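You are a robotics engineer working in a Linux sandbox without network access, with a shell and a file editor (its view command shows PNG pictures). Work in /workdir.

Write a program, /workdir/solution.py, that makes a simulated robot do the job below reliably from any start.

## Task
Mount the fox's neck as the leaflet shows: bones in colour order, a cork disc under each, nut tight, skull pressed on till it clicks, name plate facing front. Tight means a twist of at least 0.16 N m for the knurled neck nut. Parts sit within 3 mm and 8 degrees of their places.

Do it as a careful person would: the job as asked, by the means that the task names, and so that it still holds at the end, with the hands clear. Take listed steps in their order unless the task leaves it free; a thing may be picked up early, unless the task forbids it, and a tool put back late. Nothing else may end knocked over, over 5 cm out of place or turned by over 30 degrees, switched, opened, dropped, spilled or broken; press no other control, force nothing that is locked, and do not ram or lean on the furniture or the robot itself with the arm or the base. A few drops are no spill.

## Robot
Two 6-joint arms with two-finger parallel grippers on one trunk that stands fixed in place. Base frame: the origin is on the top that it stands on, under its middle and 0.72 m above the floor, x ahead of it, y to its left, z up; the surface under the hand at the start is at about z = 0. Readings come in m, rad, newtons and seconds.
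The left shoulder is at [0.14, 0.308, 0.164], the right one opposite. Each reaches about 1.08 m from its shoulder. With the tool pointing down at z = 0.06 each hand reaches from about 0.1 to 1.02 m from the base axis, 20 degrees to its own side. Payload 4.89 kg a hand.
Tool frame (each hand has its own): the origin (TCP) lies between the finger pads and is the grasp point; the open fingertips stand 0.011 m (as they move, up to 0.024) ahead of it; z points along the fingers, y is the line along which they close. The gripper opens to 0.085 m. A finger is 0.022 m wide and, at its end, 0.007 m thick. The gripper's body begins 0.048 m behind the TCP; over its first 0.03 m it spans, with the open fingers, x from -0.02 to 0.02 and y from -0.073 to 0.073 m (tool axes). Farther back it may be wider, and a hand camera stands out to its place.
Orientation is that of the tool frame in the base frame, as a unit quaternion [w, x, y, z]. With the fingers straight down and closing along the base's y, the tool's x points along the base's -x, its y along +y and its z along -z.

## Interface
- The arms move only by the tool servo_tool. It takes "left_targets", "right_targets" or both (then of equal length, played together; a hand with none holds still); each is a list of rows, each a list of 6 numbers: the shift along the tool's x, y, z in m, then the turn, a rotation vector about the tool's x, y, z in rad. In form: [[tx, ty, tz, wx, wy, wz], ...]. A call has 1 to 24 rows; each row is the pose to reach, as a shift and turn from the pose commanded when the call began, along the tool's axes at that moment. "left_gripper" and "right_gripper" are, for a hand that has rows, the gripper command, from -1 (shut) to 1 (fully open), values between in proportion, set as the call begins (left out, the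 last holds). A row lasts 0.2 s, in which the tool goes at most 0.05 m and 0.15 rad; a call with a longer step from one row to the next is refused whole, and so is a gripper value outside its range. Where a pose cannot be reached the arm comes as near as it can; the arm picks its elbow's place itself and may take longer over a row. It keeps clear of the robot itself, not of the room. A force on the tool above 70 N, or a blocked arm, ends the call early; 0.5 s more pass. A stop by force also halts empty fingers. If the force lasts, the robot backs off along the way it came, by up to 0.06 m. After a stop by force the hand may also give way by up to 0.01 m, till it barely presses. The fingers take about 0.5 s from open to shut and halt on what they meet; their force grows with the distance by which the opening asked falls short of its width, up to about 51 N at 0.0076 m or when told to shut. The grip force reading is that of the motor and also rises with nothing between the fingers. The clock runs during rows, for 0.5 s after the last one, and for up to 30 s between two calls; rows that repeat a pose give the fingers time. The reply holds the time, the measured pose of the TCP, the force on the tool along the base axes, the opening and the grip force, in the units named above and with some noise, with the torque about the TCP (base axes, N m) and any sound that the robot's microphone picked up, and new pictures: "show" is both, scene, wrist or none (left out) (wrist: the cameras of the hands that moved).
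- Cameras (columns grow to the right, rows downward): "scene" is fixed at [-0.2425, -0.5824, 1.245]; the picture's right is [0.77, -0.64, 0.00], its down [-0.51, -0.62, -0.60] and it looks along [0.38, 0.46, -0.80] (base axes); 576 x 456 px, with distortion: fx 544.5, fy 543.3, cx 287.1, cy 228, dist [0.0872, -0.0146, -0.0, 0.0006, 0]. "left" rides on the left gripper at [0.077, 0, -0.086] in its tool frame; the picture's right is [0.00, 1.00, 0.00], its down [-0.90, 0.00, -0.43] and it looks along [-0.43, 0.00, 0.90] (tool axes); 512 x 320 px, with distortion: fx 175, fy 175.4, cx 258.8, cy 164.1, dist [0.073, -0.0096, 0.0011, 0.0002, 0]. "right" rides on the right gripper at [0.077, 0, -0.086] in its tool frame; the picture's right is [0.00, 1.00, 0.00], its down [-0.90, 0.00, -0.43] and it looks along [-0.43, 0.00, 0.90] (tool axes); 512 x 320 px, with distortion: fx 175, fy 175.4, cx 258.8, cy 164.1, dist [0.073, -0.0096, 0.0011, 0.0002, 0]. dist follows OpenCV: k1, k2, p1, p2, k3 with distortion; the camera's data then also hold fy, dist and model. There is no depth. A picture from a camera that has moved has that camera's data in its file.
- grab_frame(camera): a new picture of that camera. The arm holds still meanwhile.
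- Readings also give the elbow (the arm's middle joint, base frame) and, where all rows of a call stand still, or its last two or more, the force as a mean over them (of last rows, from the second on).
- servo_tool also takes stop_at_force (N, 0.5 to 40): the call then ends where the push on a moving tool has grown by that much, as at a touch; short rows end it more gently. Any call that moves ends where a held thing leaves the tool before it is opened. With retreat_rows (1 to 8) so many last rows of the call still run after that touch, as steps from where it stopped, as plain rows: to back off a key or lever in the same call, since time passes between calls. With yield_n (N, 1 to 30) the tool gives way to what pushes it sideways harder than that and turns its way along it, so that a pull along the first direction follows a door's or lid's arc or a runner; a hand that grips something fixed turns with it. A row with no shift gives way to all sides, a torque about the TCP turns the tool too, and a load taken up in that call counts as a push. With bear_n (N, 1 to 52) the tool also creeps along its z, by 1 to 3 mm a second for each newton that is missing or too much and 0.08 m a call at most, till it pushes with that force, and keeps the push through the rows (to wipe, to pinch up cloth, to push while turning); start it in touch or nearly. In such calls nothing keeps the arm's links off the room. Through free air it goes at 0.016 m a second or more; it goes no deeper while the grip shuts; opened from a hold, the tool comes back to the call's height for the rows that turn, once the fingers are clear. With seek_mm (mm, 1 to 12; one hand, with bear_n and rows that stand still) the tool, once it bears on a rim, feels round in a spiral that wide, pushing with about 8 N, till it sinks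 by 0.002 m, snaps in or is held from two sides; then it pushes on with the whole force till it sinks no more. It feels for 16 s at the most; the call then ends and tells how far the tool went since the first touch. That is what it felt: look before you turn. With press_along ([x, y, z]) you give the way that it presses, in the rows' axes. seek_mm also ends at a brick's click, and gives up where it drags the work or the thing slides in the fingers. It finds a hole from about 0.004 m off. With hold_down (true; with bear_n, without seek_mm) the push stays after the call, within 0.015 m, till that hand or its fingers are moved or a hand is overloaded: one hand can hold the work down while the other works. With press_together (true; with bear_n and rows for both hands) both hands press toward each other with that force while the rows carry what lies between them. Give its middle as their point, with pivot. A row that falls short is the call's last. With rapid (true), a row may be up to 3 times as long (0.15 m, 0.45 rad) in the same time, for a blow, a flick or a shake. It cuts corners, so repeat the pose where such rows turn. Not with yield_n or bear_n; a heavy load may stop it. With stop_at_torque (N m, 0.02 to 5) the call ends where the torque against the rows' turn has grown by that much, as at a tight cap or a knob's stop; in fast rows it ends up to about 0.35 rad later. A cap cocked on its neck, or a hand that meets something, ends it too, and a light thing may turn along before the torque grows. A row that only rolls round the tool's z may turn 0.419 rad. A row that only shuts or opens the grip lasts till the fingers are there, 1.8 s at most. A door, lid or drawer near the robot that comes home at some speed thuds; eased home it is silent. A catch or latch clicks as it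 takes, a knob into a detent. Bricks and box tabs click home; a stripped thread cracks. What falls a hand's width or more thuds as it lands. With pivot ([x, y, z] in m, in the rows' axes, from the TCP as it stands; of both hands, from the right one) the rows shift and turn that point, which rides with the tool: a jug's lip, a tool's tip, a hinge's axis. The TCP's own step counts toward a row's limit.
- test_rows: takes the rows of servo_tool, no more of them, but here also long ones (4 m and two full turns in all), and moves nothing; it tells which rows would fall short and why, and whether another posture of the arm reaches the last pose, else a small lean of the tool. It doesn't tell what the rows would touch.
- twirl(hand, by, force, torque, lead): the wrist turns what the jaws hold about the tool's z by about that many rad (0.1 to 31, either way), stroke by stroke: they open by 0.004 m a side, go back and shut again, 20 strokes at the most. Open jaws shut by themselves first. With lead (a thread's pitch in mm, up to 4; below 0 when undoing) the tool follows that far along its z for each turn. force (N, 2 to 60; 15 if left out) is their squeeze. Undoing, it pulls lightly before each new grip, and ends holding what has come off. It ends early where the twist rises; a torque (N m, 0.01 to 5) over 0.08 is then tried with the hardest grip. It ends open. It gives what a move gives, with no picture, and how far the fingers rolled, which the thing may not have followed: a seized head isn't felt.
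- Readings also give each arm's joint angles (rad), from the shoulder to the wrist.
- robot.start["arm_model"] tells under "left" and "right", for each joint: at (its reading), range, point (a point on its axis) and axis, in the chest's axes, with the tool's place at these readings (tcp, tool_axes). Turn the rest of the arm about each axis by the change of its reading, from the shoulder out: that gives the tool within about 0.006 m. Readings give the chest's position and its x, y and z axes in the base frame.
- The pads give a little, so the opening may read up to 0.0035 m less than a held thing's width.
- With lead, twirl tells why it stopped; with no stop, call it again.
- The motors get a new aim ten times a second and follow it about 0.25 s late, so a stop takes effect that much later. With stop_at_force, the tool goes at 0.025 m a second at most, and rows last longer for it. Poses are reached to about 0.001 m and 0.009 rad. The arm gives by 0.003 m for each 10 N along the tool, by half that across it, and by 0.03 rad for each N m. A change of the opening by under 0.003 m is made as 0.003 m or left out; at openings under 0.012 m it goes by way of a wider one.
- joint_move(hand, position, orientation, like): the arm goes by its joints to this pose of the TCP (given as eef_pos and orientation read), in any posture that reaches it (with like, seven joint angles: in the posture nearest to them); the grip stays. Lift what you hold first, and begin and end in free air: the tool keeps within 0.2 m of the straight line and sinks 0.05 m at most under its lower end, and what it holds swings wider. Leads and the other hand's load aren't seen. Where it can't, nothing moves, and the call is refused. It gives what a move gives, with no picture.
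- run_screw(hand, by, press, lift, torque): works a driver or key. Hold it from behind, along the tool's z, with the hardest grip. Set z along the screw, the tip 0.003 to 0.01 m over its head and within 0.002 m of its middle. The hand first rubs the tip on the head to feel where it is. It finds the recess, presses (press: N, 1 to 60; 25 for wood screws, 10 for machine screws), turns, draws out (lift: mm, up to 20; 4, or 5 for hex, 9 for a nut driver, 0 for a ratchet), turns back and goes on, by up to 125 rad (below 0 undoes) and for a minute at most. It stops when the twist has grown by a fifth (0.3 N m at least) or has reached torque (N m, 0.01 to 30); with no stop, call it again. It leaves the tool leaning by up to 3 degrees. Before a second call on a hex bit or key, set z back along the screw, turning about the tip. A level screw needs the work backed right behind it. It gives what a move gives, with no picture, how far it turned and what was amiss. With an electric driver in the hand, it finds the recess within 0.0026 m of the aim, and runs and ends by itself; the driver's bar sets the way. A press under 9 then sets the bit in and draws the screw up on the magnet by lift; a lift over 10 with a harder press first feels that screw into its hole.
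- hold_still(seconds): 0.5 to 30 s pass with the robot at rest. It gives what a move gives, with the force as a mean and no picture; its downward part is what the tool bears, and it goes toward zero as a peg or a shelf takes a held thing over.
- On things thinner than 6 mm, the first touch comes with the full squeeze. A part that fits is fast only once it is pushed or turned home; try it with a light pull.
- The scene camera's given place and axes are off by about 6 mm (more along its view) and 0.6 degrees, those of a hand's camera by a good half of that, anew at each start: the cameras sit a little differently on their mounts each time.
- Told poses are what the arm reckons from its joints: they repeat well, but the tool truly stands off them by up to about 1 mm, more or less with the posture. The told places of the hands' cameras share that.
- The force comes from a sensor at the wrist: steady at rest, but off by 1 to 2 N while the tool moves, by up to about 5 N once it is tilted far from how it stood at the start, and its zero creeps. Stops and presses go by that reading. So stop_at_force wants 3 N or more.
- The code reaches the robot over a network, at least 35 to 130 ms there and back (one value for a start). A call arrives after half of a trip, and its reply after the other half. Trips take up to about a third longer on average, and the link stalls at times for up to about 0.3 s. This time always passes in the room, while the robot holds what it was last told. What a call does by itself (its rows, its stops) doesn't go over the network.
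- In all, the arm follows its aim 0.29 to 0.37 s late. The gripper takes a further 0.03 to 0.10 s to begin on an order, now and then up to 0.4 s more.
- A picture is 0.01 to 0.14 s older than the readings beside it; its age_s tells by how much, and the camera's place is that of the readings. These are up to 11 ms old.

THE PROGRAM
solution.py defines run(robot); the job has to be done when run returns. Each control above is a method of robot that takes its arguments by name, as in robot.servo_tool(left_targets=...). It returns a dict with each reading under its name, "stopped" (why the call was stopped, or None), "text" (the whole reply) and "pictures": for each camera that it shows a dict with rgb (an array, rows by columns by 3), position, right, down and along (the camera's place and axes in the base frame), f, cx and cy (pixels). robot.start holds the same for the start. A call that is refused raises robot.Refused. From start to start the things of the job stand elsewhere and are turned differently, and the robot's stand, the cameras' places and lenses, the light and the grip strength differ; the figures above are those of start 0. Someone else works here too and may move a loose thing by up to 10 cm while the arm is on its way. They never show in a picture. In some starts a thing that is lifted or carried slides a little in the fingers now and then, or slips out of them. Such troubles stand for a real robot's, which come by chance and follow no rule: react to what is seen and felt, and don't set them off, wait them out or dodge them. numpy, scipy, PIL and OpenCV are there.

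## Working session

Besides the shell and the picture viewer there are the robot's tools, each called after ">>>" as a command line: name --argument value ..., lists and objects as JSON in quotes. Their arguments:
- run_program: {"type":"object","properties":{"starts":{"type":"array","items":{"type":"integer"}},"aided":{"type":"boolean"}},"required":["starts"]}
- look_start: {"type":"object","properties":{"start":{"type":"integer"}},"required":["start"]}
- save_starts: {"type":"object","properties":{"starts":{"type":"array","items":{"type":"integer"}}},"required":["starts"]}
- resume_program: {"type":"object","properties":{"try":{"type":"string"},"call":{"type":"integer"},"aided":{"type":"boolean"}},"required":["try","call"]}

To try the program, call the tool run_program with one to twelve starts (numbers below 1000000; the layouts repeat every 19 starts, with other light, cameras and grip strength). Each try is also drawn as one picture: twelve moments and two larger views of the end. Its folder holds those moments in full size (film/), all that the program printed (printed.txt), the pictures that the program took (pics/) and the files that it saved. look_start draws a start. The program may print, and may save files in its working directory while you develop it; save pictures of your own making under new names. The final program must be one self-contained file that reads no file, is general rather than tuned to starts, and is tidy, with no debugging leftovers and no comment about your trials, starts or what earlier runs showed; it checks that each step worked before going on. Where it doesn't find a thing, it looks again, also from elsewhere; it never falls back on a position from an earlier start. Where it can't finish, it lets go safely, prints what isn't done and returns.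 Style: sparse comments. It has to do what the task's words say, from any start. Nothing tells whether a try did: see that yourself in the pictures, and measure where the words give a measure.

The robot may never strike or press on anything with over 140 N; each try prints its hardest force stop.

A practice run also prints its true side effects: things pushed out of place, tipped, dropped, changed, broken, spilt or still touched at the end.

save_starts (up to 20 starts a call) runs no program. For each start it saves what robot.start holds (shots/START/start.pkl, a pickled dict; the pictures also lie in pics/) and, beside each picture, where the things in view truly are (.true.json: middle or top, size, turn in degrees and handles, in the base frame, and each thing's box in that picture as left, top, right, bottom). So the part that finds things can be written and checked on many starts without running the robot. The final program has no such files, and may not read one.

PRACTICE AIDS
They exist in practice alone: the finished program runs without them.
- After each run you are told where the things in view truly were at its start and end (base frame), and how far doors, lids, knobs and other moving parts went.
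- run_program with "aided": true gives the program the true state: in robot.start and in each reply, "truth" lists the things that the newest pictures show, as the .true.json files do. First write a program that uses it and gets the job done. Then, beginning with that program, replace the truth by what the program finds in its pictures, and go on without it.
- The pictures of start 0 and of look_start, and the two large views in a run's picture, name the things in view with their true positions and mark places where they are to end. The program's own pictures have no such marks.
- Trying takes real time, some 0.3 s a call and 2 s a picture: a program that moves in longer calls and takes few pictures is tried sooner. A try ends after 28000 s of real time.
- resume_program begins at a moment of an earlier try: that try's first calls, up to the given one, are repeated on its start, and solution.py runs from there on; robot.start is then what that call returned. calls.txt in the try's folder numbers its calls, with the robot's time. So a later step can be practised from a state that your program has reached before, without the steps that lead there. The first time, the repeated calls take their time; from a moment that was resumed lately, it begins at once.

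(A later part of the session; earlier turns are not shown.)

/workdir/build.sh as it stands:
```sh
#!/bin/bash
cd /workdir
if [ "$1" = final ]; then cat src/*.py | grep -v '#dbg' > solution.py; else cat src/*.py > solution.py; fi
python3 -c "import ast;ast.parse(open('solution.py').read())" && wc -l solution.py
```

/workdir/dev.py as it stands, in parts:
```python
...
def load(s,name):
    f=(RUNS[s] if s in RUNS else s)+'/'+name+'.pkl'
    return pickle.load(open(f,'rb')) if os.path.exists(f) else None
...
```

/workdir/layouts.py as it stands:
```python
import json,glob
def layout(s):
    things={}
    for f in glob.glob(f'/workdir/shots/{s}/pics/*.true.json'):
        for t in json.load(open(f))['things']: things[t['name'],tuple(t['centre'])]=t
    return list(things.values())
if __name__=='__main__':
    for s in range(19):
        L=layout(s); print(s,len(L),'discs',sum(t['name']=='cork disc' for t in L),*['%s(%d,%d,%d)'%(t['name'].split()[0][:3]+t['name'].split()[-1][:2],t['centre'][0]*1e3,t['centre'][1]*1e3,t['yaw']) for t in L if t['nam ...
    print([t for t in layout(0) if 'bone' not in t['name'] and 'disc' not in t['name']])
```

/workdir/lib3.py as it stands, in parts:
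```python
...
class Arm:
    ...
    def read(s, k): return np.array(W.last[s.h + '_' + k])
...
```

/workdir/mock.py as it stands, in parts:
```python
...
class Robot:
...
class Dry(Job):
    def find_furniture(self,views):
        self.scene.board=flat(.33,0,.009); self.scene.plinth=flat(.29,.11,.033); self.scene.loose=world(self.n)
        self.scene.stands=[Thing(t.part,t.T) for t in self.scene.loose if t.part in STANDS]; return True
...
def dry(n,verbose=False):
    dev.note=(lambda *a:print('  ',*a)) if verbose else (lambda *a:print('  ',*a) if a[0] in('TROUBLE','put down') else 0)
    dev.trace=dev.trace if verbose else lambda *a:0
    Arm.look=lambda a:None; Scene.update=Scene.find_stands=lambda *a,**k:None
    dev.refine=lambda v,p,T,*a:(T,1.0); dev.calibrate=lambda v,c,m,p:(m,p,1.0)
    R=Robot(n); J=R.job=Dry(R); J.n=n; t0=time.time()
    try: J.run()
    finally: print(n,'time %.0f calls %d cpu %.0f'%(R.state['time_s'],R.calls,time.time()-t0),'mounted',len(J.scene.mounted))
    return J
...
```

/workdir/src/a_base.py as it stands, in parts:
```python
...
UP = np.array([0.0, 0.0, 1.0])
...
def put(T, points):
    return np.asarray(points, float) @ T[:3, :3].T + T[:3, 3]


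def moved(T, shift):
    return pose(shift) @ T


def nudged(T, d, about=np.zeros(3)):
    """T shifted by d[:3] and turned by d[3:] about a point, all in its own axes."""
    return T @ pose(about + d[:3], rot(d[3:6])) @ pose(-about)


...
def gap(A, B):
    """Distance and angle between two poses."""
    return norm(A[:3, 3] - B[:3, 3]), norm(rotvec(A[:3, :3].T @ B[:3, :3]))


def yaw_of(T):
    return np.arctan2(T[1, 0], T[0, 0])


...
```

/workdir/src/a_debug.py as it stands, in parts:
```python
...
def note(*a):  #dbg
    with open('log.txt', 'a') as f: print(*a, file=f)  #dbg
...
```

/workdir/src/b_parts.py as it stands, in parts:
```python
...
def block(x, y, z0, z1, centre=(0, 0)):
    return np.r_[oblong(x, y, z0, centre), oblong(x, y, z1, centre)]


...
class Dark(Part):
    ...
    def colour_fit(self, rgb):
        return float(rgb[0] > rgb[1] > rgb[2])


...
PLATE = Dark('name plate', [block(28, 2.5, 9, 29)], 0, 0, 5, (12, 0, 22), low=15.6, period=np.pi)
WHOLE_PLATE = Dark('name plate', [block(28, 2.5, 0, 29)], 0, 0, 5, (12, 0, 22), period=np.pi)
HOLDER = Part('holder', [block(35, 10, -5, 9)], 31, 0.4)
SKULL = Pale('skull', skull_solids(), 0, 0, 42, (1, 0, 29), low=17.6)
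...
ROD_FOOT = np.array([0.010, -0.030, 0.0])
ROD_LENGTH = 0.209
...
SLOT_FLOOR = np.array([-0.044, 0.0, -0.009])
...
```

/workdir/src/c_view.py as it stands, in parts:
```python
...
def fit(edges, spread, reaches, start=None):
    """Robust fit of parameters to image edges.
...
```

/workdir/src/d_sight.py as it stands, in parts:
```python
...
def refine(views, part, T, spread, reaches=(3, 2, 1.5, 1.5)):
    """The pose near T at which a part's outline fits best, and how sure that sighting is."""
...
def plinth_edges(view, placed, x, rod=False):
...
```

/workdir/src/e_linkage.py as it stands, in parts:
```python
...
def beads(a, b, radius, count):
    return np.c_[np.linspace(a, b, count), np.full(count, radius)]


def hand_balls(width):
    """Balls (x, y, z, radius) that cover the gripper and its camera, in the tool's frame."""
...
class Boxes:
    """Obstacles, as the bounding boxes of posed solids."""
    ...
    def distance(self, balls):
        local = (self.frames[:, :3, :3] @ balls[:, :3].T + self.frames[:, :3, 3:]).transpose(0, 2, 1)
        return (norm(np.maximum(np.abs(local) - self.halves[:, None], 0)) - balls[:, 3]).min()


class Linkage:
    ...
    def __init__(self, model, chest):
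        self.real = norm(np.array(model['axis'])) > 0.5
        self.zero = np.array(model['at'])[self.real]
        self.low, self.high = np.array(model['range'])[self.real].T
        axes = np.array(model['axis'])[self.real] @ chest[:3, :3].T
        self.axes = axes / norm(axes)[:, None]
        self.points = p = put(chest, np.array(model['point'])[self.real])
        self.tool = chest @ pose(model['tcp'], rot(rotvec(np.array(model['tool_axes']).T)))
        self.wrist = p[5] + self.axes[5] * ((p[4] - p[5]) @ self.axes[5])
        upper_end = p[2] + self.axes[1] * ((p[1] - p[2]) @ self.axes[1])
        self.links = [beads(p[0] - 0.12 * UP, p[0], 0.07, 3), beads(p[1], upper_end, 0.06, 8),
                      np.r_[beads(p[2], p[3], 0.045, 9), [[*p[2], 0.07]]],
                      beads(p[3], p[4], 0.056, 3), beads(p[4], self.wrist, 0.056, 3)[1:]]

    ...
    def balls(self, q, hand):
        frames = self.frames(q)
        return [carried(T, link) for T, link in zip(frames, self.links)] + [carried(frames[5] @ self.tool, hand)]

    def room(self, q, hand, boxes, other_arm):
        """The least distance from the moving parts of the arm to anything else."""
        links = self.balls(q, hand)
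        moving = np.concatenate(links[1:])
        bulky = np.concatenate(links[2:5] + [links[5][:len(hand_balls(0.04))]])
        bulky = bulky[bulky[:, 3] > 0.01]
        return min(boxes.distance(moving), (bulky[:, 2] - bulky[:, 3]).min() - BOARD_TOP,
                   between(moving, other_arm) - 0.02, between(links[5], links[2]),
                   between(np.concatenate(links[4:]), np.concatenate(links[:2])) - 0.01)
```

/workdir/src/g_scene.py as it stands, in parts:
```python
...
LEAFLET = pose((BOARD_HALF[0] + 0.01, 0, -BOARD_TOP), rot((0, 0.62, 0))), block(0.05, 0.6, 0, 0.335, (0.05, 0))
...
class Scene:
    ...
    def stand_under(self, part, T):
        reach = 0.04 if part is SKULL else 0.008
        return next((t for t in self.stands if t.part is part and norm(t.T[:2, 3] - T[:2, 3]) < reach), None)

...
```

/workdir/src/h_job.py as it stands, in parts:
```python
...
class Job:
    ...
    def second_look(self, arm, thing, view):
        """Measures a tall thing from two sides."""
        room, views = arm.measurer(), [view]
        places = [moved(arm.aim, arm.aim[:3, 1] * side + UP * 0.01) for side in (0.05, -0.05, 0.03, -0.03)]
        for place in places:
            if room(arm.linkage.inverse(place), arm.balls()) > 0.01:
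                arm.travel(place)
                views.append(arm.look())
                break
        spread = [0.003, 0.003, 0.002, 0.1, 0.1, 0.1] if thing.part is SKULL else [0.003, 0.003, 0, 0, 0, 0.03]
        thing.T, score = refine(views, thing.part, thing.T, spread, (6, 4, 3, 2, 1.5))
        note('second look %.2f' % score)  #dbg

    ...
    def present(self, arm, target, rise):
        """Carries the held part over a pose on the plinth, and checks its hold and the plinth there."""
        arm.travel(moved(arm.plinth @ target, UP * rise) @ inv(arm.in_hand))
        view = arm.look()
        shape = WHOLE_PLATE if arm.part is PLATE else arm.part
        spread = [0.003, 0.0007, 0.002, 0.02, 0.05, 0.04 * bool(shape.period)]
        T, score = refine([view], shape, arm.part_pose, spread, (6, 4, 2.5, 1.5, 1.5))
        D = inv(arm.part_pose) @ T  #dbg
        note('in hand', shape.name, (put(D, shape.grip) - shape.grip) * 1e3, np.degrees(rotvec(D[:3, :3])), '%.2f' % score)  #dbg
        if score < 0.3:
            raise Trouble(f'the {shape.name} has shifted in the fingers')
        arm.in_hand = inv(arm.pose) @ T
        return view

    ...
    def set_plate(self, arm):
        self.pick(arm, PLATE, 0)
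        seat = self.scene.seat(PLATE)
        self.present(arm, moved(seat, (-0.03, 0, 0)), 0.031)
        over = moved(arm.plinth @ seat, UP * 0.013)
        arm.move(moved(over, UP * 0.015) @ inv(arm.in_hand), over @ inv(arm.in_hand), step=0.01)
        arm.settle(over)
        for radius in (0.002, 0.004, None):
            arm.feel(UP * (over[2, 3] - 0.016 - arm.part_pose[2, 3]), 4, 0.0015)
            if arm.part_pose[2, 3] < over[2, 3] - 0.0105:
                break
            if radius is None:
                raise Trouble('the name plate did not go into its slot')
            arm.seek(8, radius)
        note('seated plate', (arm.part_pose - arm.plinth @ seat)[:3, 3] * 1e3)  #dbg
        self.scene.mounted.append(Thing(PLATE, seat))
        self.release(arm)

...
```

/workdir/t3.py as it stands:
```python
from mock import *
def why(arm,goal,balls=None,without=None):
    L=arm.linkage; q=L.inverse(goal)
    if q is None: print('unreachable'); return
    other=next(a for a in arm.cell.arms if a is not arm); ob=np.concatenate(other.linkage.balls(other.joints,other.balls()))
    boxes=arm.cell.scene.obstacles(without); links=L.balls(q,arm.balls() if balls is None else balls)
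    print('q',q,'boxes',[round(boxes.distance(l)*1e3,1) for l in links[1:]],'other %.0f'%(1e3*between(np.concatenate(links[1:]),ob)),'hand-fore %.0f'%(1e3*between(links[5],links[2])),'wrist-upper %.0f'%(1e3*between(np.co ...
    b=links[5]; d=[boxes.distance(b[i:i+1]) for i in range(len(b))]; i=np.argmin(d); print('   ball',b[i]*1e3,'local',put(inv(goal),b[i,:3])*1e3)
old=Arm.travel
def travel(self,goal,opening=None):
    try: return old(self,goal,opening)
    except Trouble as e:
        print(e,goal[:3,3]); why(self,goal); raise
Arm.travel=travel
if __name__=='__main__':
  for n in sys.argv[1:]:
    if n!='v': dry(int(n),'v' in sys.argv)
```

```bash
cd /workdir && python3 - <<'E'
def sub(p,a,b):
    s=open(p).read(); assert s.count(a)==1,(p,a,s.count(a)); open(p,'w').write(s.replace(a,b))
sub('src/b_parts.py',"block(35, 10, -5, 9)","block(35.5, 10.7, -5, 8.2)")
sub('src/b_parts.py',"return float(rgb[0] > rgb[1] > rgb[2])","return float(rgb.min() > 0.8 * rgb.max() or rgb[0] > rgb[1] > rgb[2])")
sub('src/e_linkage.py',"np.r_[beads(p[2], p[3], 0.045, 9), [[*p[2], 0.07]]],","np.r_[beads(p[2], p[3], 0.05, 9), beads(p[2], p[3], 0.072, 2)],")
sub('src/h_job.py',"""        spread = [0.003, 0.003, 0.002, 0.1, 0.1, 0.1] if thing.part is SKULL else [0.003, 0.003, 0, 0, 0, 0.03]
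        thing.T, score = refine(views, thing.part, thing.T, spread, (6, 4, 3, 2, 1.5))
""","""        if thing.part is SKULL:
            thing.T, score = refine(views, SKULL, thing.T, [0.003, 0.003, 0.002, 0.1, 0.1, 0.1], (6, 4, 3, 2, 1.5))
        else:
            shape = HOLDER if self.scene.stand_under(PLATE, thing.T) else WHOLE_PLATE
            thing.T, score = refine(views, shape, thing.T, [0.003, 0.003, 0, 0, 0, 0.03], (4, 3, 2, 1.5))
            self.slot, share = sight_slot(views, arm.plinth)
            note('slot', put(self.slot, SLOT_FLOOR) * 1e3, np.degrees(yaw_of(self.slot)), '%.2f' % share)  #dbg
""")
s=open('src/d_sight.py').read()
s+='''

def sight_slot(views, plinth):
    """The plinth's pose as these views show it at the slot."""
    def placed(x):
        return nudged(plinth, x, SLOT_FLOOR)

    x, share = fit(lambda x: [edges for view in views for edges in plinth_edges(view, placed, x)],
                   [0.002, 0.002, 0, 0, 0, 0.01], (3, 2, 1.5, 1.5))
    return placed(x), share
'''
open('src/d_sight.py','w').write(s)
sub('src/h_job.py',"""        self.present(arm, moved(seat, (-0.03, 0, 0)), 0.031)
        over = moved(arm.plinth @ seat, UP * 0.013)""","""        held = arm.in_hand
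        self.present(arm, moved(seat, (-0.03, 0, 0)), 0.031)
        if gap(held, arm.in_hand)[0] < 0.002:
            arm.in_hand = held
        over = moved(self.slot @ seat, UP * 0.013)""")
sub('src/h_job.py',"if score < 0.3:","if score < 0.3 and arm.part is not PLATE:")
sub('mock.py',"dev.calibrate=lambda v,c,m,p:(m,p,1.0)","dev.calibrate=lambda v,c,m,p:(m,p,1.0); dev.sight_slot=lambda v,p:(p,1.0)")
E
python3 t3.py 1 4 6 8 2>&1 | cut -c1-220 | head -40
```

```text
   put down purple bone [220. -80.   9.]
   put down blue bone [ 220. -100.    9.]
   put down teal bone [ 220. -100.    9.]
   put down green bone [ 220. -100.    9.]
   put down yellow bone [ 220. -120.    9.]
the left arm finds no free way [ 0.21 -0.37  0.09]
q [1.1  0.74 1.71 3.26 1.22 2.83] boxes [np.float64(72.3), np.float64(33.8), np.float64(54.3), np.float64(123.2), np.float64(46.9)] other 54 hand-fore 71 wrist-upper 273 low [105, 121, 157, 71]
   ball [ 237.49 -375.71   74.97    3.5 ] local [ -7.51 -22.49  19.41]
orange bone: the left arm finds no free way
   TROUBLE the left arm finds no free way
the left arm finds no free way [ 0.21 -0.37  0.09]
q [1.1  0.74 1.71 3.26 1.22 2.83] boxes [np.float64(72.3), np.float64(33.8), np.float64(54.3), np.float64(123.2), np.float64(46.9)] other 54 hand-fore 71 wrist-upper 273 low [105, 121, 157, 71]
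   ball [ 237.49 -375.71   74.97    3.5 ] local [ -7.51 -22.49  19.41]
orange bone: the left arm finds no free way
   TROUBLE the left arm finds no free way
the left arm finds no free way [ 0.21 -0.37  0.09]
q [1.1  0.74 1.71 3.26 1.22 2.83] boxes [np.float64(72.3), np.float64(33.8), np.float64(54.3), np.float64(123.2), np.float64(46.9)] other 54 hand-fore 71 wrist-upper 273 low [105, 121, 157, 71]
   ball [ 237.49 -375.71   74.97    3.5 ] local [ -7.51 -22.49  19.41]
orange bone: the left arm finds no free way
   TROUBLE the left arm finds no free way
the left arm finds no free way [ 0.21 -0.37  0.09]
q [1.1  0.74 1.71 3.26 1.22 2.83] boxes [np.float64(72.3), np.float64(33.8), np.float64(54.3), np.float64(123.2), np.float64(46.9)] other 54 hand-fore 71 wrist-upper 273 low [105, 121, 157, 71]
   ball [ 237.49 -375.71   74.97    3.5 ] local [ -7.51 -22.49  19.41]
orange bone: the left arm finds no free way
   TROUBLE the left arm finds no free way
Not done: orange bone, cork disc, red bone, cork disc, pink bone, nut, skull
1 time 630 calls 279 cpu 9 mounted 13
   put down purple bone [220. -80.   9.]
   put down blue bone [ 220. -100.    9.]
   put down teal bone [ 220. -100.    9.]
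   put down green bone [ 220. -100.    9.]
   put down yellow bone [ 220. -120.    9.]
the left arm finds no free way [ 0.21 -0.37  0.09]
q [1.1  0.74 1.71 3.26 1.22 2.82] boxes [np.float64(72.3), np.float64(33.8), np.float64(54.1), np.float64(123.0), np.float64(47.0)] other 54 hand-fore 71 wrist-upper 273 low [105, 121, 157, 71]
   ball [ 192.5  -375.72   74.99    3.5 ] local [-7.49 22.5  19.4 ]
orange bone: the left arm finds no free way
   TROUBLE the left arm finds no free way
the left arm finds no free way [ 0.21 -0.37  0.09]
q [1.1  0.74 1.71 3.26 1.22 2.82] boxes [np.float64(72.3), np.float64(33.8), np.float64(54.1), np.float64(123.0), np.float64(47.0)] other 54 hand-fore 71 wrist-upper 273 low [105, 121, 157, 71]
   ball [ 192.5  -375.72   74.99    3.5 ] local [-7.49 22.5  19.4 ]
```

```bash
cd /workdir && python3 - <<'E'
def sub(p,a,b):
    s=open(p).read(); assert s.count(a)==1,(p,a,s.count(a)); open(p,'w').write(s.replace(a,b))
sub('src/e_linkage.py',"np.r_[beads(p[2], p[3], 0.05, 9), beads(p[2], p[3], 0.072, 2)],","np.r_[beads(p[2], p[3], 0.045, 9), [[*p[2], 0.07]]],")
sub('src/e_linkage.py',"        return min(boxes.distance(moving), (bulky","        return min(boxes.distance(moving), boxes.distance(links[2]) - 0.03, (bulky")
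E
cat > t4.py <<'E'
from mock import *
R=Robot(1); J=R.job=Dry(R); J.n=1; J.find_furniture(0)
# known contact-free poses of earlier runs: distance of link axes to rod tip / leaflet
import re
rod=Boxes([(J.scene.plinth,[block(.003,.003,0,ROD_LENGTH,ROD_FOOT[:2])])]); leaf=Boxes([(J.scene.board@LEAFLET[0],[LEAFLET[1]])])
res={}
for f in glob.glob('runs/012_start0/*.pkl')+glob.glob('runs/009_start0/*.pkl'):
    d=pickle.load(open(f,'rb'))
    if not isinstance(d,dict) or 'last' not in d: continue
    a=J.left if d['hand']=='left' else J.right; q=np.array(d['last'][a.side+'_joint angles'])[a.linkage.real]
    links=a.linkage.balls(q,hand_balls(.04))
    for i in (2,3,4):
        b=links[i]*[1,1,1,0]
        for n,B in (('rod',rod),('leaf',leaf)): res.setdefault((n,i),[]).append((round(B.distance(b)*1e3),f.split('/')[-1]))
        res.setdefault(('low',i),[]).append((round(b[:,2].min()*1e3-9),f.split('/')[-1]))
for k in sorted(res): print(k,sorted(res[k])[:4])
E
python3 t4.py; python3 t3.py 1 4 6 8 2>&1 | cut -c1-220 | head -30
```

```text
('leaf', 2) [(126, 'r_nut.pkl'), (175, 'r_fing0.pkl'), (175, 'r_fing1.pkl'), (205, 'teal_pre.pkl')]
('leaf', 3) [(126, 'r_nut.pkl'), (175, 'r_fing0.pkl'), (175, 'r_fing1.pkl'), (205, 'teal_pre.pkl')]
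('leaf', 4) [(61, 'r_nut.pkl'), (118, 'r_fing0.pkl'), (118, 'r_fing1.pkl'), (136, 'l_collar.pkl')]
('low', 2) [(214, 'purple_grip.pkl'), (214, 'purple_pre.pkl'), (219, 'pink_grip.pkl'), (219, 'pink_pre.pkl')]
('low', 3) [(214, 'purple_grip.pkl'), (214, 'purple_pre.pkl'), (219, 'pink_grip.pkl'), (219, 'pink_pre.pkl')]
('low', 4) [(180, 'blue_pre.pkl'), (180, 'green_grip.pkl'), (180, 'green_pre.pkl'), (180, 'pink_grip.pkl')]
('rod', 2) [(105, 'purple_seat.pkl'), (154, 'teal_seat.pkl'), (156, 'green_seat.pkl'), (162, 'blue_seat.pkl')]
('rod', 3) [(111, 'l_skull_grip.pkl'), (111, 'l_skull_pre.pkl'), (120, 'purple_seat.pkl'), (148, 'r_nut_grip.pkl')]
('rod', 4) [(91, 'l_plate_in.pkl'), (93, 'plate_in.pkl'), (102, 'l_plate_over.pkl'), (105, 'plate_over.pkl')]
1 time 750 calls 325 cpu 6 mounted 20
   put down purple bone [ 380. -400.    9.]
   put down yellow bone [ 360. -280.    9.]
4 time 826 calls 357 cpu 6 mounted 20
the left arm finds no free way [0.31 0.09 0.3 ]
q [ 0.12 -0.26  2.03  1.29  0.81  0.92] boxes [np.float64(157.2), np.float64(321.4), np.float64(252.5), np.float64(227.6), np.float64(19.0)] other 172 hand-fore 110 wrist-upper 241 low [453, 442, 396, 261]
   ball [299.98  79.99 280.96  20.  ] local [-5.06  0.01 17.68]
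collar: the left arm finds no free way
   TROUBLE the left arm finds no free way
   put down collar [400.  80.   9.]
6 time 774 calls 339 cpu 6 mounted 20
the left arm finds no free way [ 0.44 -0.28  0.09]
q [0.72 0.74 1.67 3.07 0.96 2.51] boxes [np.float64(144.5), np.float64(66.1), np.float64(79.5), np.float64(124.8), np.float64(46.6)] other 83 hand-fore 106 wrist-upper 283 low [142, 131, 162, 71]
   ball [ 420.51 -288.16   74.62    3.5 ] local [-7.49 22.49 19.42]
teal bone: the left arm finds no free way
   TROUBLE the left arm finds no free way
the left arm finds no free way [ 0.44 -0.28  0.09]
q [0.72 0.74 1.67 3.07 0.96 2.51] boxes [np.float64(144.5), np.float64(66.1), np.float64(79.5), np.float64(124.8), np.float64(46.6)] other 83 hand-fore 106 wrist-upper 283 low [142, 131, 162, 71]
   ball [ 420.51 -288.16   74.62    3.5 ] local [-7.49 22.49 19.42]
teal bone: the left arm finds no free way
   TROUBLE the left arm finds no free way
the left arm finds no free way [ 0.44 -0.28  0.09]
q [0.72 0.74 1.67 3.07 0.96 2.51] boxes [np.float64(144.5), np.float64(66.1), np.float64(79.5), np.float64(124.8), np.float64(46.6)] other 83 hand-fore 106 wrist-upper 283 low [142, 131, 162, 71]
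   ball [ 420.51 -288.16   74.62    3.5 ] local [-7.49 22.49 19.42]
teal bone: the left arm finds no free way
   TROUBLE the left arm finds no free way
the left arm finds no free way [ 0.44 -0.28  0.09]
q [0.72 0.74 1.67 3.07 0.96 2.51] boxes [np.float64(144.5), np.float64(66.1), np.float64(79.5), np.float64(124.8), np.float64(46.6)] other 83 hand-fore 106 wrist-upper 283 low [142, 131, 162, 71]
   ball [ 420.51 -288.16   74.62    3.5 ] local [-7.49 22.49 19.42]
teal bone: the left arm finds no free way
```

```bash
cd /workdir && ./build.sh
```

```text
1417 solution.py
```

>>> run_program --starts '[1,2]'

```text
start 1: the program ran to its end; ended at 1071 s after 414 calls; force stops 0; side effects: none; picture: runs/015_start1/film.png
truly, at the start (base frame, m): slate plinth middle [0.29, 0.11, 0.126], turned -90.0 degrees; wooden collar middle [0.454, 0.299, 0.018], turned -108.0 degrees; cork disc middle [0.22, 0.275, 0.02], turned -90.0 degrees; purple neck bone middle [0.367, -0.401, 0.018], turned -90.0 degrees; cork disc middle [0.22, 0.335, 0.02], turned -90.0 degrees; blue neck bone middle [0.291, -0.308, 0.018], turned -90.0 degrees; teal neck bone middle [0.443, -0.305, 0.018], turned -90.0 degrees; cork disc middle [0.28, 0.275, 0.02], turned -90.0 degrees; green neck bone middle [0.215, -0.303, 0.018], turned -90.0 degrees; cork disc middle [0.28, 0.335, 0.02], turned -90.0 degrees; yellow neck bone middle [0.367, -0.302, 0.018], turned -90.0 degrees; orange neck bone middle [0.215, -0.389, 0.018], turned -90.0 degrees; cork disc middle [0.34, 0.275, 0.02], turned -90.0 degrees; cork disc middle [0.34, 0.335, 0.02], turned -90.0 degrees; pink neck bone middle [0.291, -0.386, 0.018], turned -90.0 degrees; fox name plate middle [0.192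, 0.11, 0.029], turned -90.0 degrees
truly, at the end (base frame, m): slate plinth middle [0.29, 0.109, 0.126], turned -90.0 degrees; wooden collar middle [0.301, 0.079, 0.042], turned -123.0 degrees; purple neck bone middle [0.3, 0.056, 0.063], turned -90.0 degrees; blue neck bone middle [0.3, 0.061, 0.084], turned -90.0 degrees; teal neck bone middle [0.3, 0.064, 0.105], turned -90.0 degrees; green neck bone middle [0.3, 0.066, 0.126], turned -90.0 degrees; yellow neck bone middle [0.3, 0.067, 0.147], turned -90.0 degrees; orange neck bone middle [0.3, 0.068, 0.167], turned -91.0 degrees; red neck bone middle [0.3, 0.064, 0.188], turned -90.0 degrees; pink neck bone middle [0.3, 0.072, 0.209], turned -90.0 degrees; fox name plate middle [0.246, 0.11, 0.039], turned -89.0 degrees; knurled neck nut middle [0.3, 0.079, 0.226], turned -30.0 degrees; vixen skull middle [0.3, 0.127, 0.255], turned -91.0 degrees; blue duster middle [0.594, -0.447, 0.02], its own corners [[0.572, -0.443, 0.001], [0.545, -0.52, 0.005], [0.686, -0.473, 0.001], [0.594, -0.355, 0.005]], 26% lying open; fox neck board middle [0.33, 0.0, 0.013], turned -90.0 degrees; fox neck leaflet middle [0.599, 0.264, 0.133], turned -91.0 degrees

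start 2: the program ran to its end; ended at 1261 s after 514 calls; force stops 0; side effects: none; picture: runs/015_start2/film.png
truly, at the start (base frame, m): slate plinth middle [0.29, 0.11, 0.126], turned -90.0 degrees; wooden collar middle [0.433, 0.396, 0.018], turned -109.0 degrees; cork disc middle [0.22, 0.275, 0.02], turned -90.0 degrees; cork disc middle [0.22, 0.335, 0.02], turned -90.0 degrees; blue neck bone middle [0.291, -0.308, 0.018], turned -90.0 degrees; cork disc middle [0.22, 0.395, 0.02], turned -90.0 degrees; teal neck bone middle [0.443, -0.305, 0.018], turned -90.0 degrees; cork disc middle [0.28, 0.275, 0.02], turned -90.0 degrees; green neck bone middle [0.215, -0.303, 0.018], turned -90.0 degrees; cork disc middle [0.28, 0.335, 0.02], turned -90.0 degrees; yellow neck bone middle [0.367, -0.302, 0.018], turned -90.0 degrees; cork disc middle [0.28, 0.395, 0.02], turned -90.0 degrees; orange neck bone middle [0.215, -0.389, 0.018], turned -90.0 degrees; cork disc middle [0.34, 0.275, 0.02], turned -90.0 degrees; red neck bone middle [0.215, -0.206, 0.018], turned -90.0 degrees; cork disc middle [0.34, 0.335, 0.02], turned -90.0 degrees
truly, at the end (base frame, m): slate plinth middle [0.29, 0.109, 0.126], turned -90.0 degrees; wooden collar middle [0.301, 0.079, 0.042], turned -121.0 degrees; cork disc middle [0.3, 0.079, 0.136], turned -53.0 degrees; purple neck bone middle [0.3, 0.057, 0.063], turned -90.0 degrees; blue neck bone middle [0.301, 0.061, 0.084], turned -90.0 degrees; cork disc middle [0.3, 0.079, 0.157], turned -58.0 degrees; teal neck bone middle [0.3, 0.064, 0.105], turned -91.0 degrees; cork disc middle [0.3, 0.079, 0.199], turned -32.0 degrees; green neck bone middle [0.3, 0.066, 0.126], turned -90.0 degrees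; cork disc middle [0.3, 0.079, 0.178], turned -44.0 degrees; yellow neck bone middle [0.3, 0.067, 0.147], turned -90.0 degrees; orange neck bone middle [0.3, 0.068, 0.167], turned -91.0 degrees; cork disc middle [0.3, 0.079, 0.074], turned -64.0 degrees; red neck bone middle [0.3, 0.064, 0.188], turned -90.0 degrees; pink neck bone middle [0.301, 0.072, 0.209], turned -90.0 degrees; fox name plate middle [0.247, 0.11, 0.039], turned -90.0 degrees
cork disc: the cork disc has shifted in the fingers
cork disc: the cork disc has shifted in the fingers
cork disc: the cork disc has shifted in the fingers
cork disc: the part slipped out of the fingers
cork disc: the part slipped out of the fingers
```

```bash
cd /workdir; sed -e 's/ (\(left\|right\) hand): the force on the tool changed by as much as was asked; the commanded pose now lies on the row.s line, as far along as the tool got//' runs/015_start1/log.txt | awk '/STEP 1 /{f=1} /STEP 5 /{f=0} /STEP 17 /{f=1} f' | cut -c1-330
```

```text
STEP 1 name plate
 116.5 l 21 T [223.1 119.7 282.2] e [-0.6  0.5 -0.7] F [ 2.5  0.5 -0.8] w 85.2
 120.0 l 14 T [194.8 121.3 113.5] e [-0.1  0.6 -0.5] F [0.6 0.  0.3] w 85.2
   view v013
 122.0 l 5 T [244.7 122.4 123. ] e [-0.2  0.5 -0.8] F [ 0.2  0.1 -0.6] w 85.2
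   view v014
slot [245.5 109.9  24. ] 0.004279680668466747 0.94
second look 0.55
take name plate [192.1 111.1  14. ] [ 0.   0.  90.2] turn 0.00 tilt 0.00
 123.8 l 4 T [191.8 122.7  89. ] e [-0.3 -0.4 -0. ] F [0.8 0.3 0.3] w 31.2
 126.0 l 7 T [191.6 122.9  62.3] e [-0.4 -0.1  0.3] F [ 1.5 -0.2  0.4] w 31.2 4
 127.7 l 5 T [191.8 122.8  54. ] e [-0.2 -0.2 -0. ] F [0.7 0.6 0.4] w 31.2 4
 129.3 l 3 T [191.8 122.8  54. ] e [-0.2 -0.2 -0. ] F [0.  0.4 0. ] w 4.8
 131.7 l 8 P [191.8 111.   74.6] e [-0.3 -0.3  0.6] F [0.6 0.3 0. ] w 4.8
 133.2 l 4 P [214.9 109.5  55. ] e [-0.6  0.4  0. ] F [ 0.9 -0.1 -0.4] w 4.8
   view v015
in hand name plate [-0.1  0.  -0.1] [-0.1 -0.2  0. ] 0.57
 135.5 l 7 P [245.2 109.7  36.9] e [-0.2 -0.1 -0.1] F [ 0.2 -0.6 -0.2] w 4.8
settle [ 0.3  0.2  0.1  1.4 -1.4  4.8]
 136.7 l 2 P [245.5 110.   36.7] e [-0.3 -0.2 -0.3] F [ 0.2 -0.4  0. ] w 4.8
settle [ 0.  -0.1  0.3 -5.7  5.7 -3.7]
 138.7 l 12 P [245.8 110.4  30.8] e [0.  0.2 9.5] F [ 0.5 -0.4  0.6] w 4.8 4 stopped in row 7
 144.3 l 3 P [245.8 111.5  24.2] e [ 0.   1.8 -6.8] F [ 0.2 -0.8  0.8] w 4.8 8 2.0 the left tool went since the first touch: [-0.0002, 0.0014, 0.0001] stopped in row 3 (left hand): it sank and bears again, or is held from two sides; the commanded pose is now the measured one
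 145.6 l 4 P [245.9 111.5  24.2] e [0.  0.  3.2] F [ 0.7 -0.6  0.6] w 4.8 4 stopped in row 4
seated plate [0.2 2.3 0.2]
 147.2 l 3 T [245.5 123.5  64.1] e [0. 0. 0.] F [0.7 0.  0. ] w 30.8
 148.9 l 5 T [245.4 123.5 123.7] e [ 0.2 -0.4 -0.4] F [ 0.1  0.8 -0.8] w 30.8
STEP 2 cork disc
 153.5 l 18 T [336.2 284.1 206.6] e [ 0.3 -0.4 -0.1] F [ 2.8  1.6 -1.6] w 84.8
 156.2 l 10 T [348.5 339.8  98.6] e [ 0.2 -0.4  0.1] F [ 4.4  2.  -1.6] w 84.8
   view v016
take cork disc [340.  334.4  18. ] [0. 0. 0.] turn -2.54 tilt 0.87
 157.8 l 3 T [349.8 341.1  73.9] e [0.5 0.3 0.4] F [ 4.2  1.4 -1.3] w 37.6
 159.9 l 7 T [350.  340.7  46.9] e [ 0.5 -0.2  0.3] F [ 4.   2.1 -1.2] w 37.6 4
 161.9 l 6 T [350.  340.9  39. ] e [0.5 0.  0.5] F [ 3.8  1.6 -1.5] w 37.6 4
 163.7 l 3 T [349.8 341.3  39. ] e [0.3 0.4 0.5] F [ 5.   4.9 -1. ] w 22.0
 166.0 l 8 P [339.8 334.   77.7] e [0.2 0.  0.2] F [ 4.1  1.3 -2.7] w 22.0
 170.0 l 16 P [299.3  78.7 272.7] e [-0.2 -0.5  0.7] F [ 4.   1.9 -0.5] w 22.0
   view v017
in hand cork disc [ 1.2 -0.  -0.1] [-0.  0.  0.] 0.63
 171.9 l 5 P [299.4  79.1 245.8] e [-0.3 -0.  -0.2] F [ 3.4  1.5 -0.9] w 22.0
settle [0.3 0.  0.2 1.3 4.5 3. ]
 175.1 l 12 P [299.5  79.  234.2] e [-0.1 -0.1  0.3] F [3.2 1.6 0. ] w 22.0 3.5
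 179.2 l 17 P [300.   79.3 204.3] e [0.4 0.2 0.4] F [ 2.9  2.  -0.7] w 22.0 4.5
 182.8 l 14 P [299.6  79.3 144.1] e [-0.   0.2  0.2] F [ 3.7  1.3 -0.6] w 22.0 4.5
 186.6 l 14 P [300.   79.1  84.2] e [ 0.4 -0.   0.3] F [ 3.2  1.8 -0.2] w 22.0 4.5
 188.5 l 6 P [299.8  78.9  61.2] e [ 0.2 -0.2 -0. ] F [ 3.7  1.5 -0.2] w 22.0 4.5
 190.5 l 5 P [300.1  79.1  55.6] e [ 0.5 -0.   0.1] F [ 3.5  1.8 -0.9] w 22.0 4.5
seated cork disc [ 0.4 -0.   4.6]
 192.1 l 3 T [307.1  90.3  76.6] e [ 0.5 -0.  -0. ] F [ 3.3  1.6 -0.3] w 38.0
 193.8 l 5 T [330.8 128.6 115.9] e [-0.3 -0.3  0.4] F [ 3.6  0.9 -0.6] w 38.0
STEP 3 purple bone
 197.7 l 15 T [269.7 490.1 300.3] e [-0.3  0.1  0.3] F [ 3.1  0.6 -3.2] w 38.0
 200.5 r 10 T [ 367.4 -365.6   93.3] e [ 0.3  0.3 -0.1] F [0.2 1.2 0.9] w 85.2
   view v018
take purple bone [ 366.3 -379.     9. ] [  0.    0.  -90.1] turn 0.00 tilt 0.87
 202.0 r 3 T [ 366.4 -366.7   68.3] e [ 0.1 -0.1 -0.1] F [-0.1  0.8  1.1] w 52.0
 204.1 r 7 T [ 366.6 -366.7   41.6] e [ 0.3 -0.1  0.2] F [0.  1.3 0.6] w 52.0 4
 205.9 r 5 T [ 366.5 -366.8   33.7] e [ 0.2 -0.2  0.3] F [-0.1  1.1  1. ] w 52.0 4
 207.7 r 3 T [ 366.5 -366.8   33.7] e [ 0.2 -0.2  0.3] F [-0.2  1.2  1.3] w 38.0
 210.0 r 8 P [ 366.  -378.8   68.5] e [-0.3  0.  -0.2] F [ 0.1  1.  -0.1] w 38.0
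 214.6 r 19 P [299.4  79.7 271. ] e [-0.5  0.6 -1. ] F [0.4 1.1 0.2] w 38.0
   view v019
in hand purple bone [ 0.2 -0.1 -0.5] [ 0.  -0.6  0.2] 0.79
 216.5 r 5 P [299.4  79.3 244.8] e [-0.6  0.1 -1.2] F [-0.1  1.5  1.1] w 38.0
settle [ 0.5 -0.1  1.2  0.5  2.2 -5. ]
 217.7 r 2 P [300.9  79.3 245.8] e [ 0.6  0.2 -0.8] F [0.  1.3 0.8] w 38.0
settle [-1.  -0.1  0.2  1.8  1.9  4.5]
 218.9 r 2 P [299.3  79.6 247. ] e [ 0.2  0.6 -0.1] F [0.  1.6 0.8] w 38.0
settle [ 0.6 -0.4 -1.   1.8  1.9  4.5]
 220.1 r 2 P [300.1  78.7 245.7] e [ 0.3  0.2 -0. ] F [0.2 1.3 0.7] w 38.0
 223.2 r 12 P [300.2  78.8 233.6] e [ 0.4  0.3 -0.1] F [-0.1  1.   0.8] w 38.0 3.5
 227.4 r 17 P [300.3  79.  203.1] e [ 0.5  0.5 -0.6] F [0.  1.  1.1] w 38.0 4.5
 230.9 r 14 P [300.1  78.9 143.3] e [ 0.3  0.4 -0.4] F [-0.3  1.6  0.6] w 38.0 4.5
 234.5 r 14 P [300.3  79.   83.8] e [0.5 0.5 0.1] F [-0.1  0.8  1. ] w 38.0 4.5
 236.5 r 6 P [300.1  78.8  60.4] e [ 0.3  0.3 -0.1] F [-0.2  1.3  0.9] w 38.0 4.5
 238.2 r 5 P [300.2  79.   54.6] e [ 0.4  0.5 -0. ] F [0.3 1.3 1.1] w 38.0 4.5
seated purple bone [ 0.3 -0.2 -0.4]
 239.8 r 3 T [300.4  91.2  79.8] e [ 0.4  0.5 -0. ] F [0.2 1.4 1.1] w 52.8
 241.3 r 4 T [300.3 135.8 118.9] e [-0.1 -0.1 -0.3] F [0.  0.6 0.3] w 52.8
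STEP 4 cork disc
 246.2 r 20 T [ 330.7 -299.3  299.8] e [ 0.7  0.7 -0.2] F [-0.3  1.9  1.5] w 52.8
 249.9 l 12 T [349.7 281.3  98.4] e [ 0.4  0.2 -0.1] F [ 3.6  1.4 -1.6] w 85.2
   view v020
take cork disc [339.9 274.5  18. ] [0. 0. 0.] turn -2.54 tilt 0.87
 251.4 l 3 T [349.3 280.9  73.2] e [ 0.   0.  -0.3] F [ 3.4  1.  -1.6] w 38.4
 253.6 l 7 T [349.3 280.9  46.4] e [0. 0. 0.] F [ 3.3  1.4 -1.6] w 38.4 4
 255.3 l 5 T [349.6 281.   38.4] e [ 0.3  0.1 -0.1] F [ 4.   1.7 -1.6] w 38.4 4
 257.1 l 3 T [349.6 281.   38.4] e [ 0.3  0.1 -0.1] F [ 3.7  1.7 -1.5] w 23.2
 259.4 l 8 P [339.8 274.5  78.5] e [0.3 0.3 0.3] F [ 4.4  1.3 -2.2] w 23.2
 263.0 l 14 P [300.   79.3 272.2] e [0.4 0.1 0.2] F [ 3.7  2.1 -0.9] w 23.2
   view v021
in hand cork disc [ 0.6 -0.3 -0.5] [-0.   0.1  0. ] 0.56
 264.9 l 5 P [299.6  79.2 246.3] e [0.  0.  0.3] F [ 3.3  1.8 -1.1] w 23.2
settle [ 0.  -0.1 -0.3 -1.3 -0.7 -0.2]
 268.1 l 12 P [300.1  79.5 233.8] e [ 0.5  0.3 -0.3] F [3.4 1.5 0. ] w 23.2 3.5
 272.3 l 17 P [299.9  79.6 204.3] e [0.3 0.4 0.2] F [ 2.8  1.2 -1. ] w 23.2 4.5
 275.8 l 14 P [300.1  79.3 144.1] e [ 0.5  0.1 -0. ] F [ 2.8  1.6 -0.6] w 23.2 4.5
 279.4 l 14 P [299.9  79.4  83.8] e [ 0.3  0.2 -0.3] F [ 3.5  1.8 -0.4] w 22.0 4.5
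 281.4 l 6 P [299.8  79.5  77.2] e [0.2 0.3 0.4] F [ 2.8  0.8 -0.4] w 22.0 4.5
seated cork disc [0.2 0.4 5.2]
 282.9 l 3 T [306.8  89.7  98.1] e [0.2 0.3 0.4] F [ 2.8  1.1 -0.6] w 38.0
 284.7 l 5 T [331.9 128.  136.2] e [ 0.5  0.2 -0.4] F [ 3.1  1.9 -0.8] w 38.0
STEP 17 pink bone
 793.6 l 14 T [269.7 490.1 299.2] e [-0.3  0.1 -0.8] F [ 3.3  0.8 -2.7] w 38.0
 796.6 r 10 T [ 290.3 -368.    91.9] e [-0.6  0.1  0.4] F [0.7 1.5 0.6] w 85.2
   view v046
take pink bone [ 290.8 -378.7    9. ] [  0.    0.  -90.3] turn 0.00 tilt 0.87
 798.1 r 3 T [ 290.7 -367.8   66.4] e [-0.1  0.7 -0.1] F [-0.2  1.3  1.2] w 70.4
 800.3 r 7 T [ 290.7 -368.2   39.4] e [-0.1  0.  -0. ] F [0.1 1.7 1.1] w 70.4 4
 802.0 r 5 T [ 290.6 -368.2   31.1] e [-0.2  0.  -0.4] F [0.  1.1 1.3] w 70.4 4
 803.8 r 3 T [ 290.6 -368.1   31.2] e [-0.2  0.1 -0.3] F [-0.1  1.2  1.7] w 56.0
 806.1 r 8 P [ 290.8 -378.9   69.5] e [ 0.1 -0.2  0.2] F [0.2 1.2 0.2] w 56.0
 810.6 r 18 P [298.3  79.4 271.5] e [-1.6  0.3 -0.5] F [0.7 1.  0.6] w 56.0
   view v047
in hand pink bone [0.5 0.  0.3] [-0.   0.1  0.1] 0.83
 812.5 r 5 P [299.4  79.5 245.8] e [-0.6  0.4 -0.2] F [0.2 1.1 1.3] w 56.0
settle [ 0.5 -0.4  0.2  1.2  2.1 -2.1]
 813.6 r 2 P [299.3  79.4 245.8] e [-1.   0.5 -0. ] F [0.  1.2 1.1] w 56.0
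settle [ 0.6 -0.3  0.2  1.2  2.1 -2.1]
 814.8 r 2 P [299.9  79.  244.3] e [-0.8  0.3 -1.4] F [0.  1.3 1.1] w 56.0
settle [ 0.   0.2  1.7 -0.1  1.8  7.4]
 818.0 r 12 P [299.8  78.7 233.4] e [-0.9  0.  -0.3] F [0.4 1.4 1. ] w 56.0 3.5
 821.6 r 14 P [300.4  78.8 207. ] e [-0.3  0.1 -0.8] F [0.1 1.3 0.9] w 56.0 4.5
 823.4 r 5 P [300.3  78.7 201.2] e [-0.4  0.  -1. ] F [0.1 0.9 1.3] w 56.0 4.5
seated pink bone [ 0.4 -0.5 -0.8]
 824.9 r 3 T [300.5  89.7 223.1] e [-0.4  0.  -1. ] F [0.2 1.  1.4] w 70.8
 826.9 r 6 T [301.2 135.2 262.4] e [-0.8 -0.3 -0.5] F [0.1 1.  0.9] w 70.8
STEP 18 nut
 831.8 r 19 T [458.8 -13.9  94.7] e [-0.1  0.4 -0.7] F [-0.2  0.6  0.6] w 85.2
   view v048
take nut [458.2 -14.5   9. ] [0. 0. 0.] turn -3.14 tilt 0.00
 833.3 r 3 T [458.1 -14.1  70. ] e [-0.1  0.4 -0.4] F [-0.3  0.3  0.5] w 40.4
 835.5 r 7 T [458.6 -13.9  42.8] e [ 0.4  0.5 -0.5] F [-0.1 -0.1  0.6] w 40.4 4
 837.2 r 5 T [458.5 -13.9  35.2] e [ 0.3  0.5 -0.2] F [0.3 0.1 1. ] w 40.4 4
 839.5 r 3 T [458.5 -13.9  35.2] e [ 0.3  0.5 -0.2] F [ 0.2 -0.3  1. ] w 25.2
 841.8 r 8 P [457.9 -14.5  68.8] e [ 0.  -0.1 -0.4] F [-0.4  0.1 -0.7] w 25.2
 845.0 r 12 P [300.8  79.5 272.2] e [0.9 0.4 0.2] F [ 0.4  0.2 -0.4] w 25.2
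   view v049
in hand nut [-0.2 -0.1 -2. ] [-0.1 -2.4 -0. ] 0.83
 846.7 r 4 P [300.   79.3 246.5] e [0.1 0.1 0.5] F [ 0.2 -0.2  0.4] w 25.2
settle [-0.1 -0.1 -0.5  0.7 -0.   0. ]
 851.0 r 18 P [300.5  79.7 223.1] e [0.7 0.5 1.9] F [-0.6 -0.1  1.2] w 25.2 4 stopped in row 18
twirl [300.3  79.3 218.6] ['right_elbow: [0.089, -0.3718, 0.585]', 'chest position: [0.0002, 0.0, 0.1639]', 'chest axes: [[1.0, 0.0, 0.0], [0.0, 1.0, 0.0], [0.0, 0.0, 1.0]]', 'fingers rolled: 12.566', 'strokes: 6']
twirl [300.2  79.3 214.7] ['right_elbow: [0.089, -0.3718, 0.585]', 'chest position: [0.0002, 0.0, 0.1639]', 'chest axes: [[1.0, 0.0, 0.0], [0.0, 1.0, 0.0], [0.0, 0.0, 1.0]]', 'fingers rolled: 12.566', 'strokes: 6']
twirl [300.2  78.7 212.2] ['chest position: [0.0002, 0.0, 0.1639]', 'chest axes: [[1.0, 0.0, 0.0], [0.0, 1.0, 0.0], [0.0, 0.0, 1.0]]', 'fingers rolled: 11.764', 'strokes: 7', 'stopped: the twist at the wrist rose to the torque asked for']
1023.2 r 3 T [299.2  79.5 240.2] e [ 0.   0.  -0.1] F [ 0.  -0.1  0.3] w 40.0
1025.0 r 5 T [296.8  79.4 300.5] e [ 0.4 -0.6  0.3] F [-0.1  0.  -0.2] w 40.0
STEP 19 skull
1028.6 r 14 T [ 329.7 -300.2  299.9] e [-0.3 -0.2 -0.1] F [-0.3  2.4  1.5] w 40.0
1033.8 l 19 T [431.4 140.3 112.1] e [ 0.  -0.2  0.1] F [ 0.6  0.4 -0.5] w 84.8
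   view v050
1035.7 l 5 T [481.8 140.3 121.9] e [ 0.4 -0.4 -0.2] F [0.2 0.1 0.2] w 84.8
   view v051
second look 0.76
take skull [429.  139.8  11. ] [ 0.4  0.  89.7] turn 0.00 tilt 0.00
1037.5 l 4 T [428.8 141.   86.3] e [-0.4  0.4  0.3] F [0.5 0.6 0.9] w 68.0
1039.6 l 7 T [429.4 140.4  59.2] e [ 0.3 -0.4  0.1] F [ 1.  -0.3 -0.5] w 68.0 4
1041.6 l 6 T [429.4 140.4  51.3] e [ 0.3 -0.4  0.3] F [0.2 0.5 0.6] w 68.0 4
1043.2 l 3 T [429.4 140.3  51.5] e [ 0.3 -0.5  0.5] F [0.2 0.5 1.2] w 42.0
1045.5 l 8 P [428.7 140.4  70.3] e [-0.2  0.1 -0.2] F [ 0.5  0.2 -1.7] w 42.0
1048.3 l 10 P [299.5  79.6 277.3] e [0.2 0.3 0.3] F [ 1.2  0.7 -1.1] w 42.0
   view v052
in hand skull [-0.4  0.1  0.6] [0.  0.  0.1] 0.52
1050.0 l 4 P [300.   78.6 248.4] e [ 0.4 -0.4  0.4] F [ 0.6  0.1 -1.5] w 42.0
settle [-0.3  0.6 -0.4  2.8 -0.7  4.3]
1051.2 l 2 P [299.5  79.7 248.5] e [-0.1  0.1  0.5] F [ 1.  -0.2 -1.4] w 42.0
settle [ 0.2 -0.5 -0.5 -1.4  6.3 -4.2]
1052.3 l 2 P [299.7  78.5 246.7] e [ 0.2 -0.7 -0.6] F [ 1.5  0.6 -0.9] w 42.0
settle [-0.1  0.7  1.3 -1.4 -2.2 -4.2]
1053.5 l 2 P [299.8  79.7 248.8] e [ 0.6 -0.1 -0.6] F [ 0.3  0.1 -1.2] w 42.0
1056.9 l 15 P [299.9  79.4 233.1] e [ 0.7 -0.4  3.7] F [1.3 0.4 0.4] w 42.0 4 stopped in row 14
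1058.1 l 2 P [300.1  79.3 232.9] e [ 0.8 -0.5  2.8] F [0.6 0.7 7.2] w 42.0
1059.2 l 2 P [300.2  79.8 232.6] e [ 0.8 -0.   5.5] F [-0.6  1.8 12.8] w 42.0
1060.4 l 2 P [300.2  79.8 232.1] e [ 0.8 -0.1  8. ] F [-1.7  3.9 18.7] w 42.0
1061.5 l 2 P [299.8  80.5 231.2] e [ 0.2  0.4 10.1] F [-2.4  6.7 25.1] w 42.0 heard: snap
1064.0 l 3 T [299.6  81.2 271.1] e [ 0.2  0.3 10.2] F [ 1.2  0.3 -0.3] w 68.4
1065.7 l 5 T [299.3  81.5 320.4] e [ 0.1  0.4 -0.5] F [ 0.3 -0.2 -0.5] w 68.4
1070.6 l 20 T [269.  489.5 300.3] e [-1.  -0.5  0.3] F [ 4.4  1.5 -2.4] w 68.4
```

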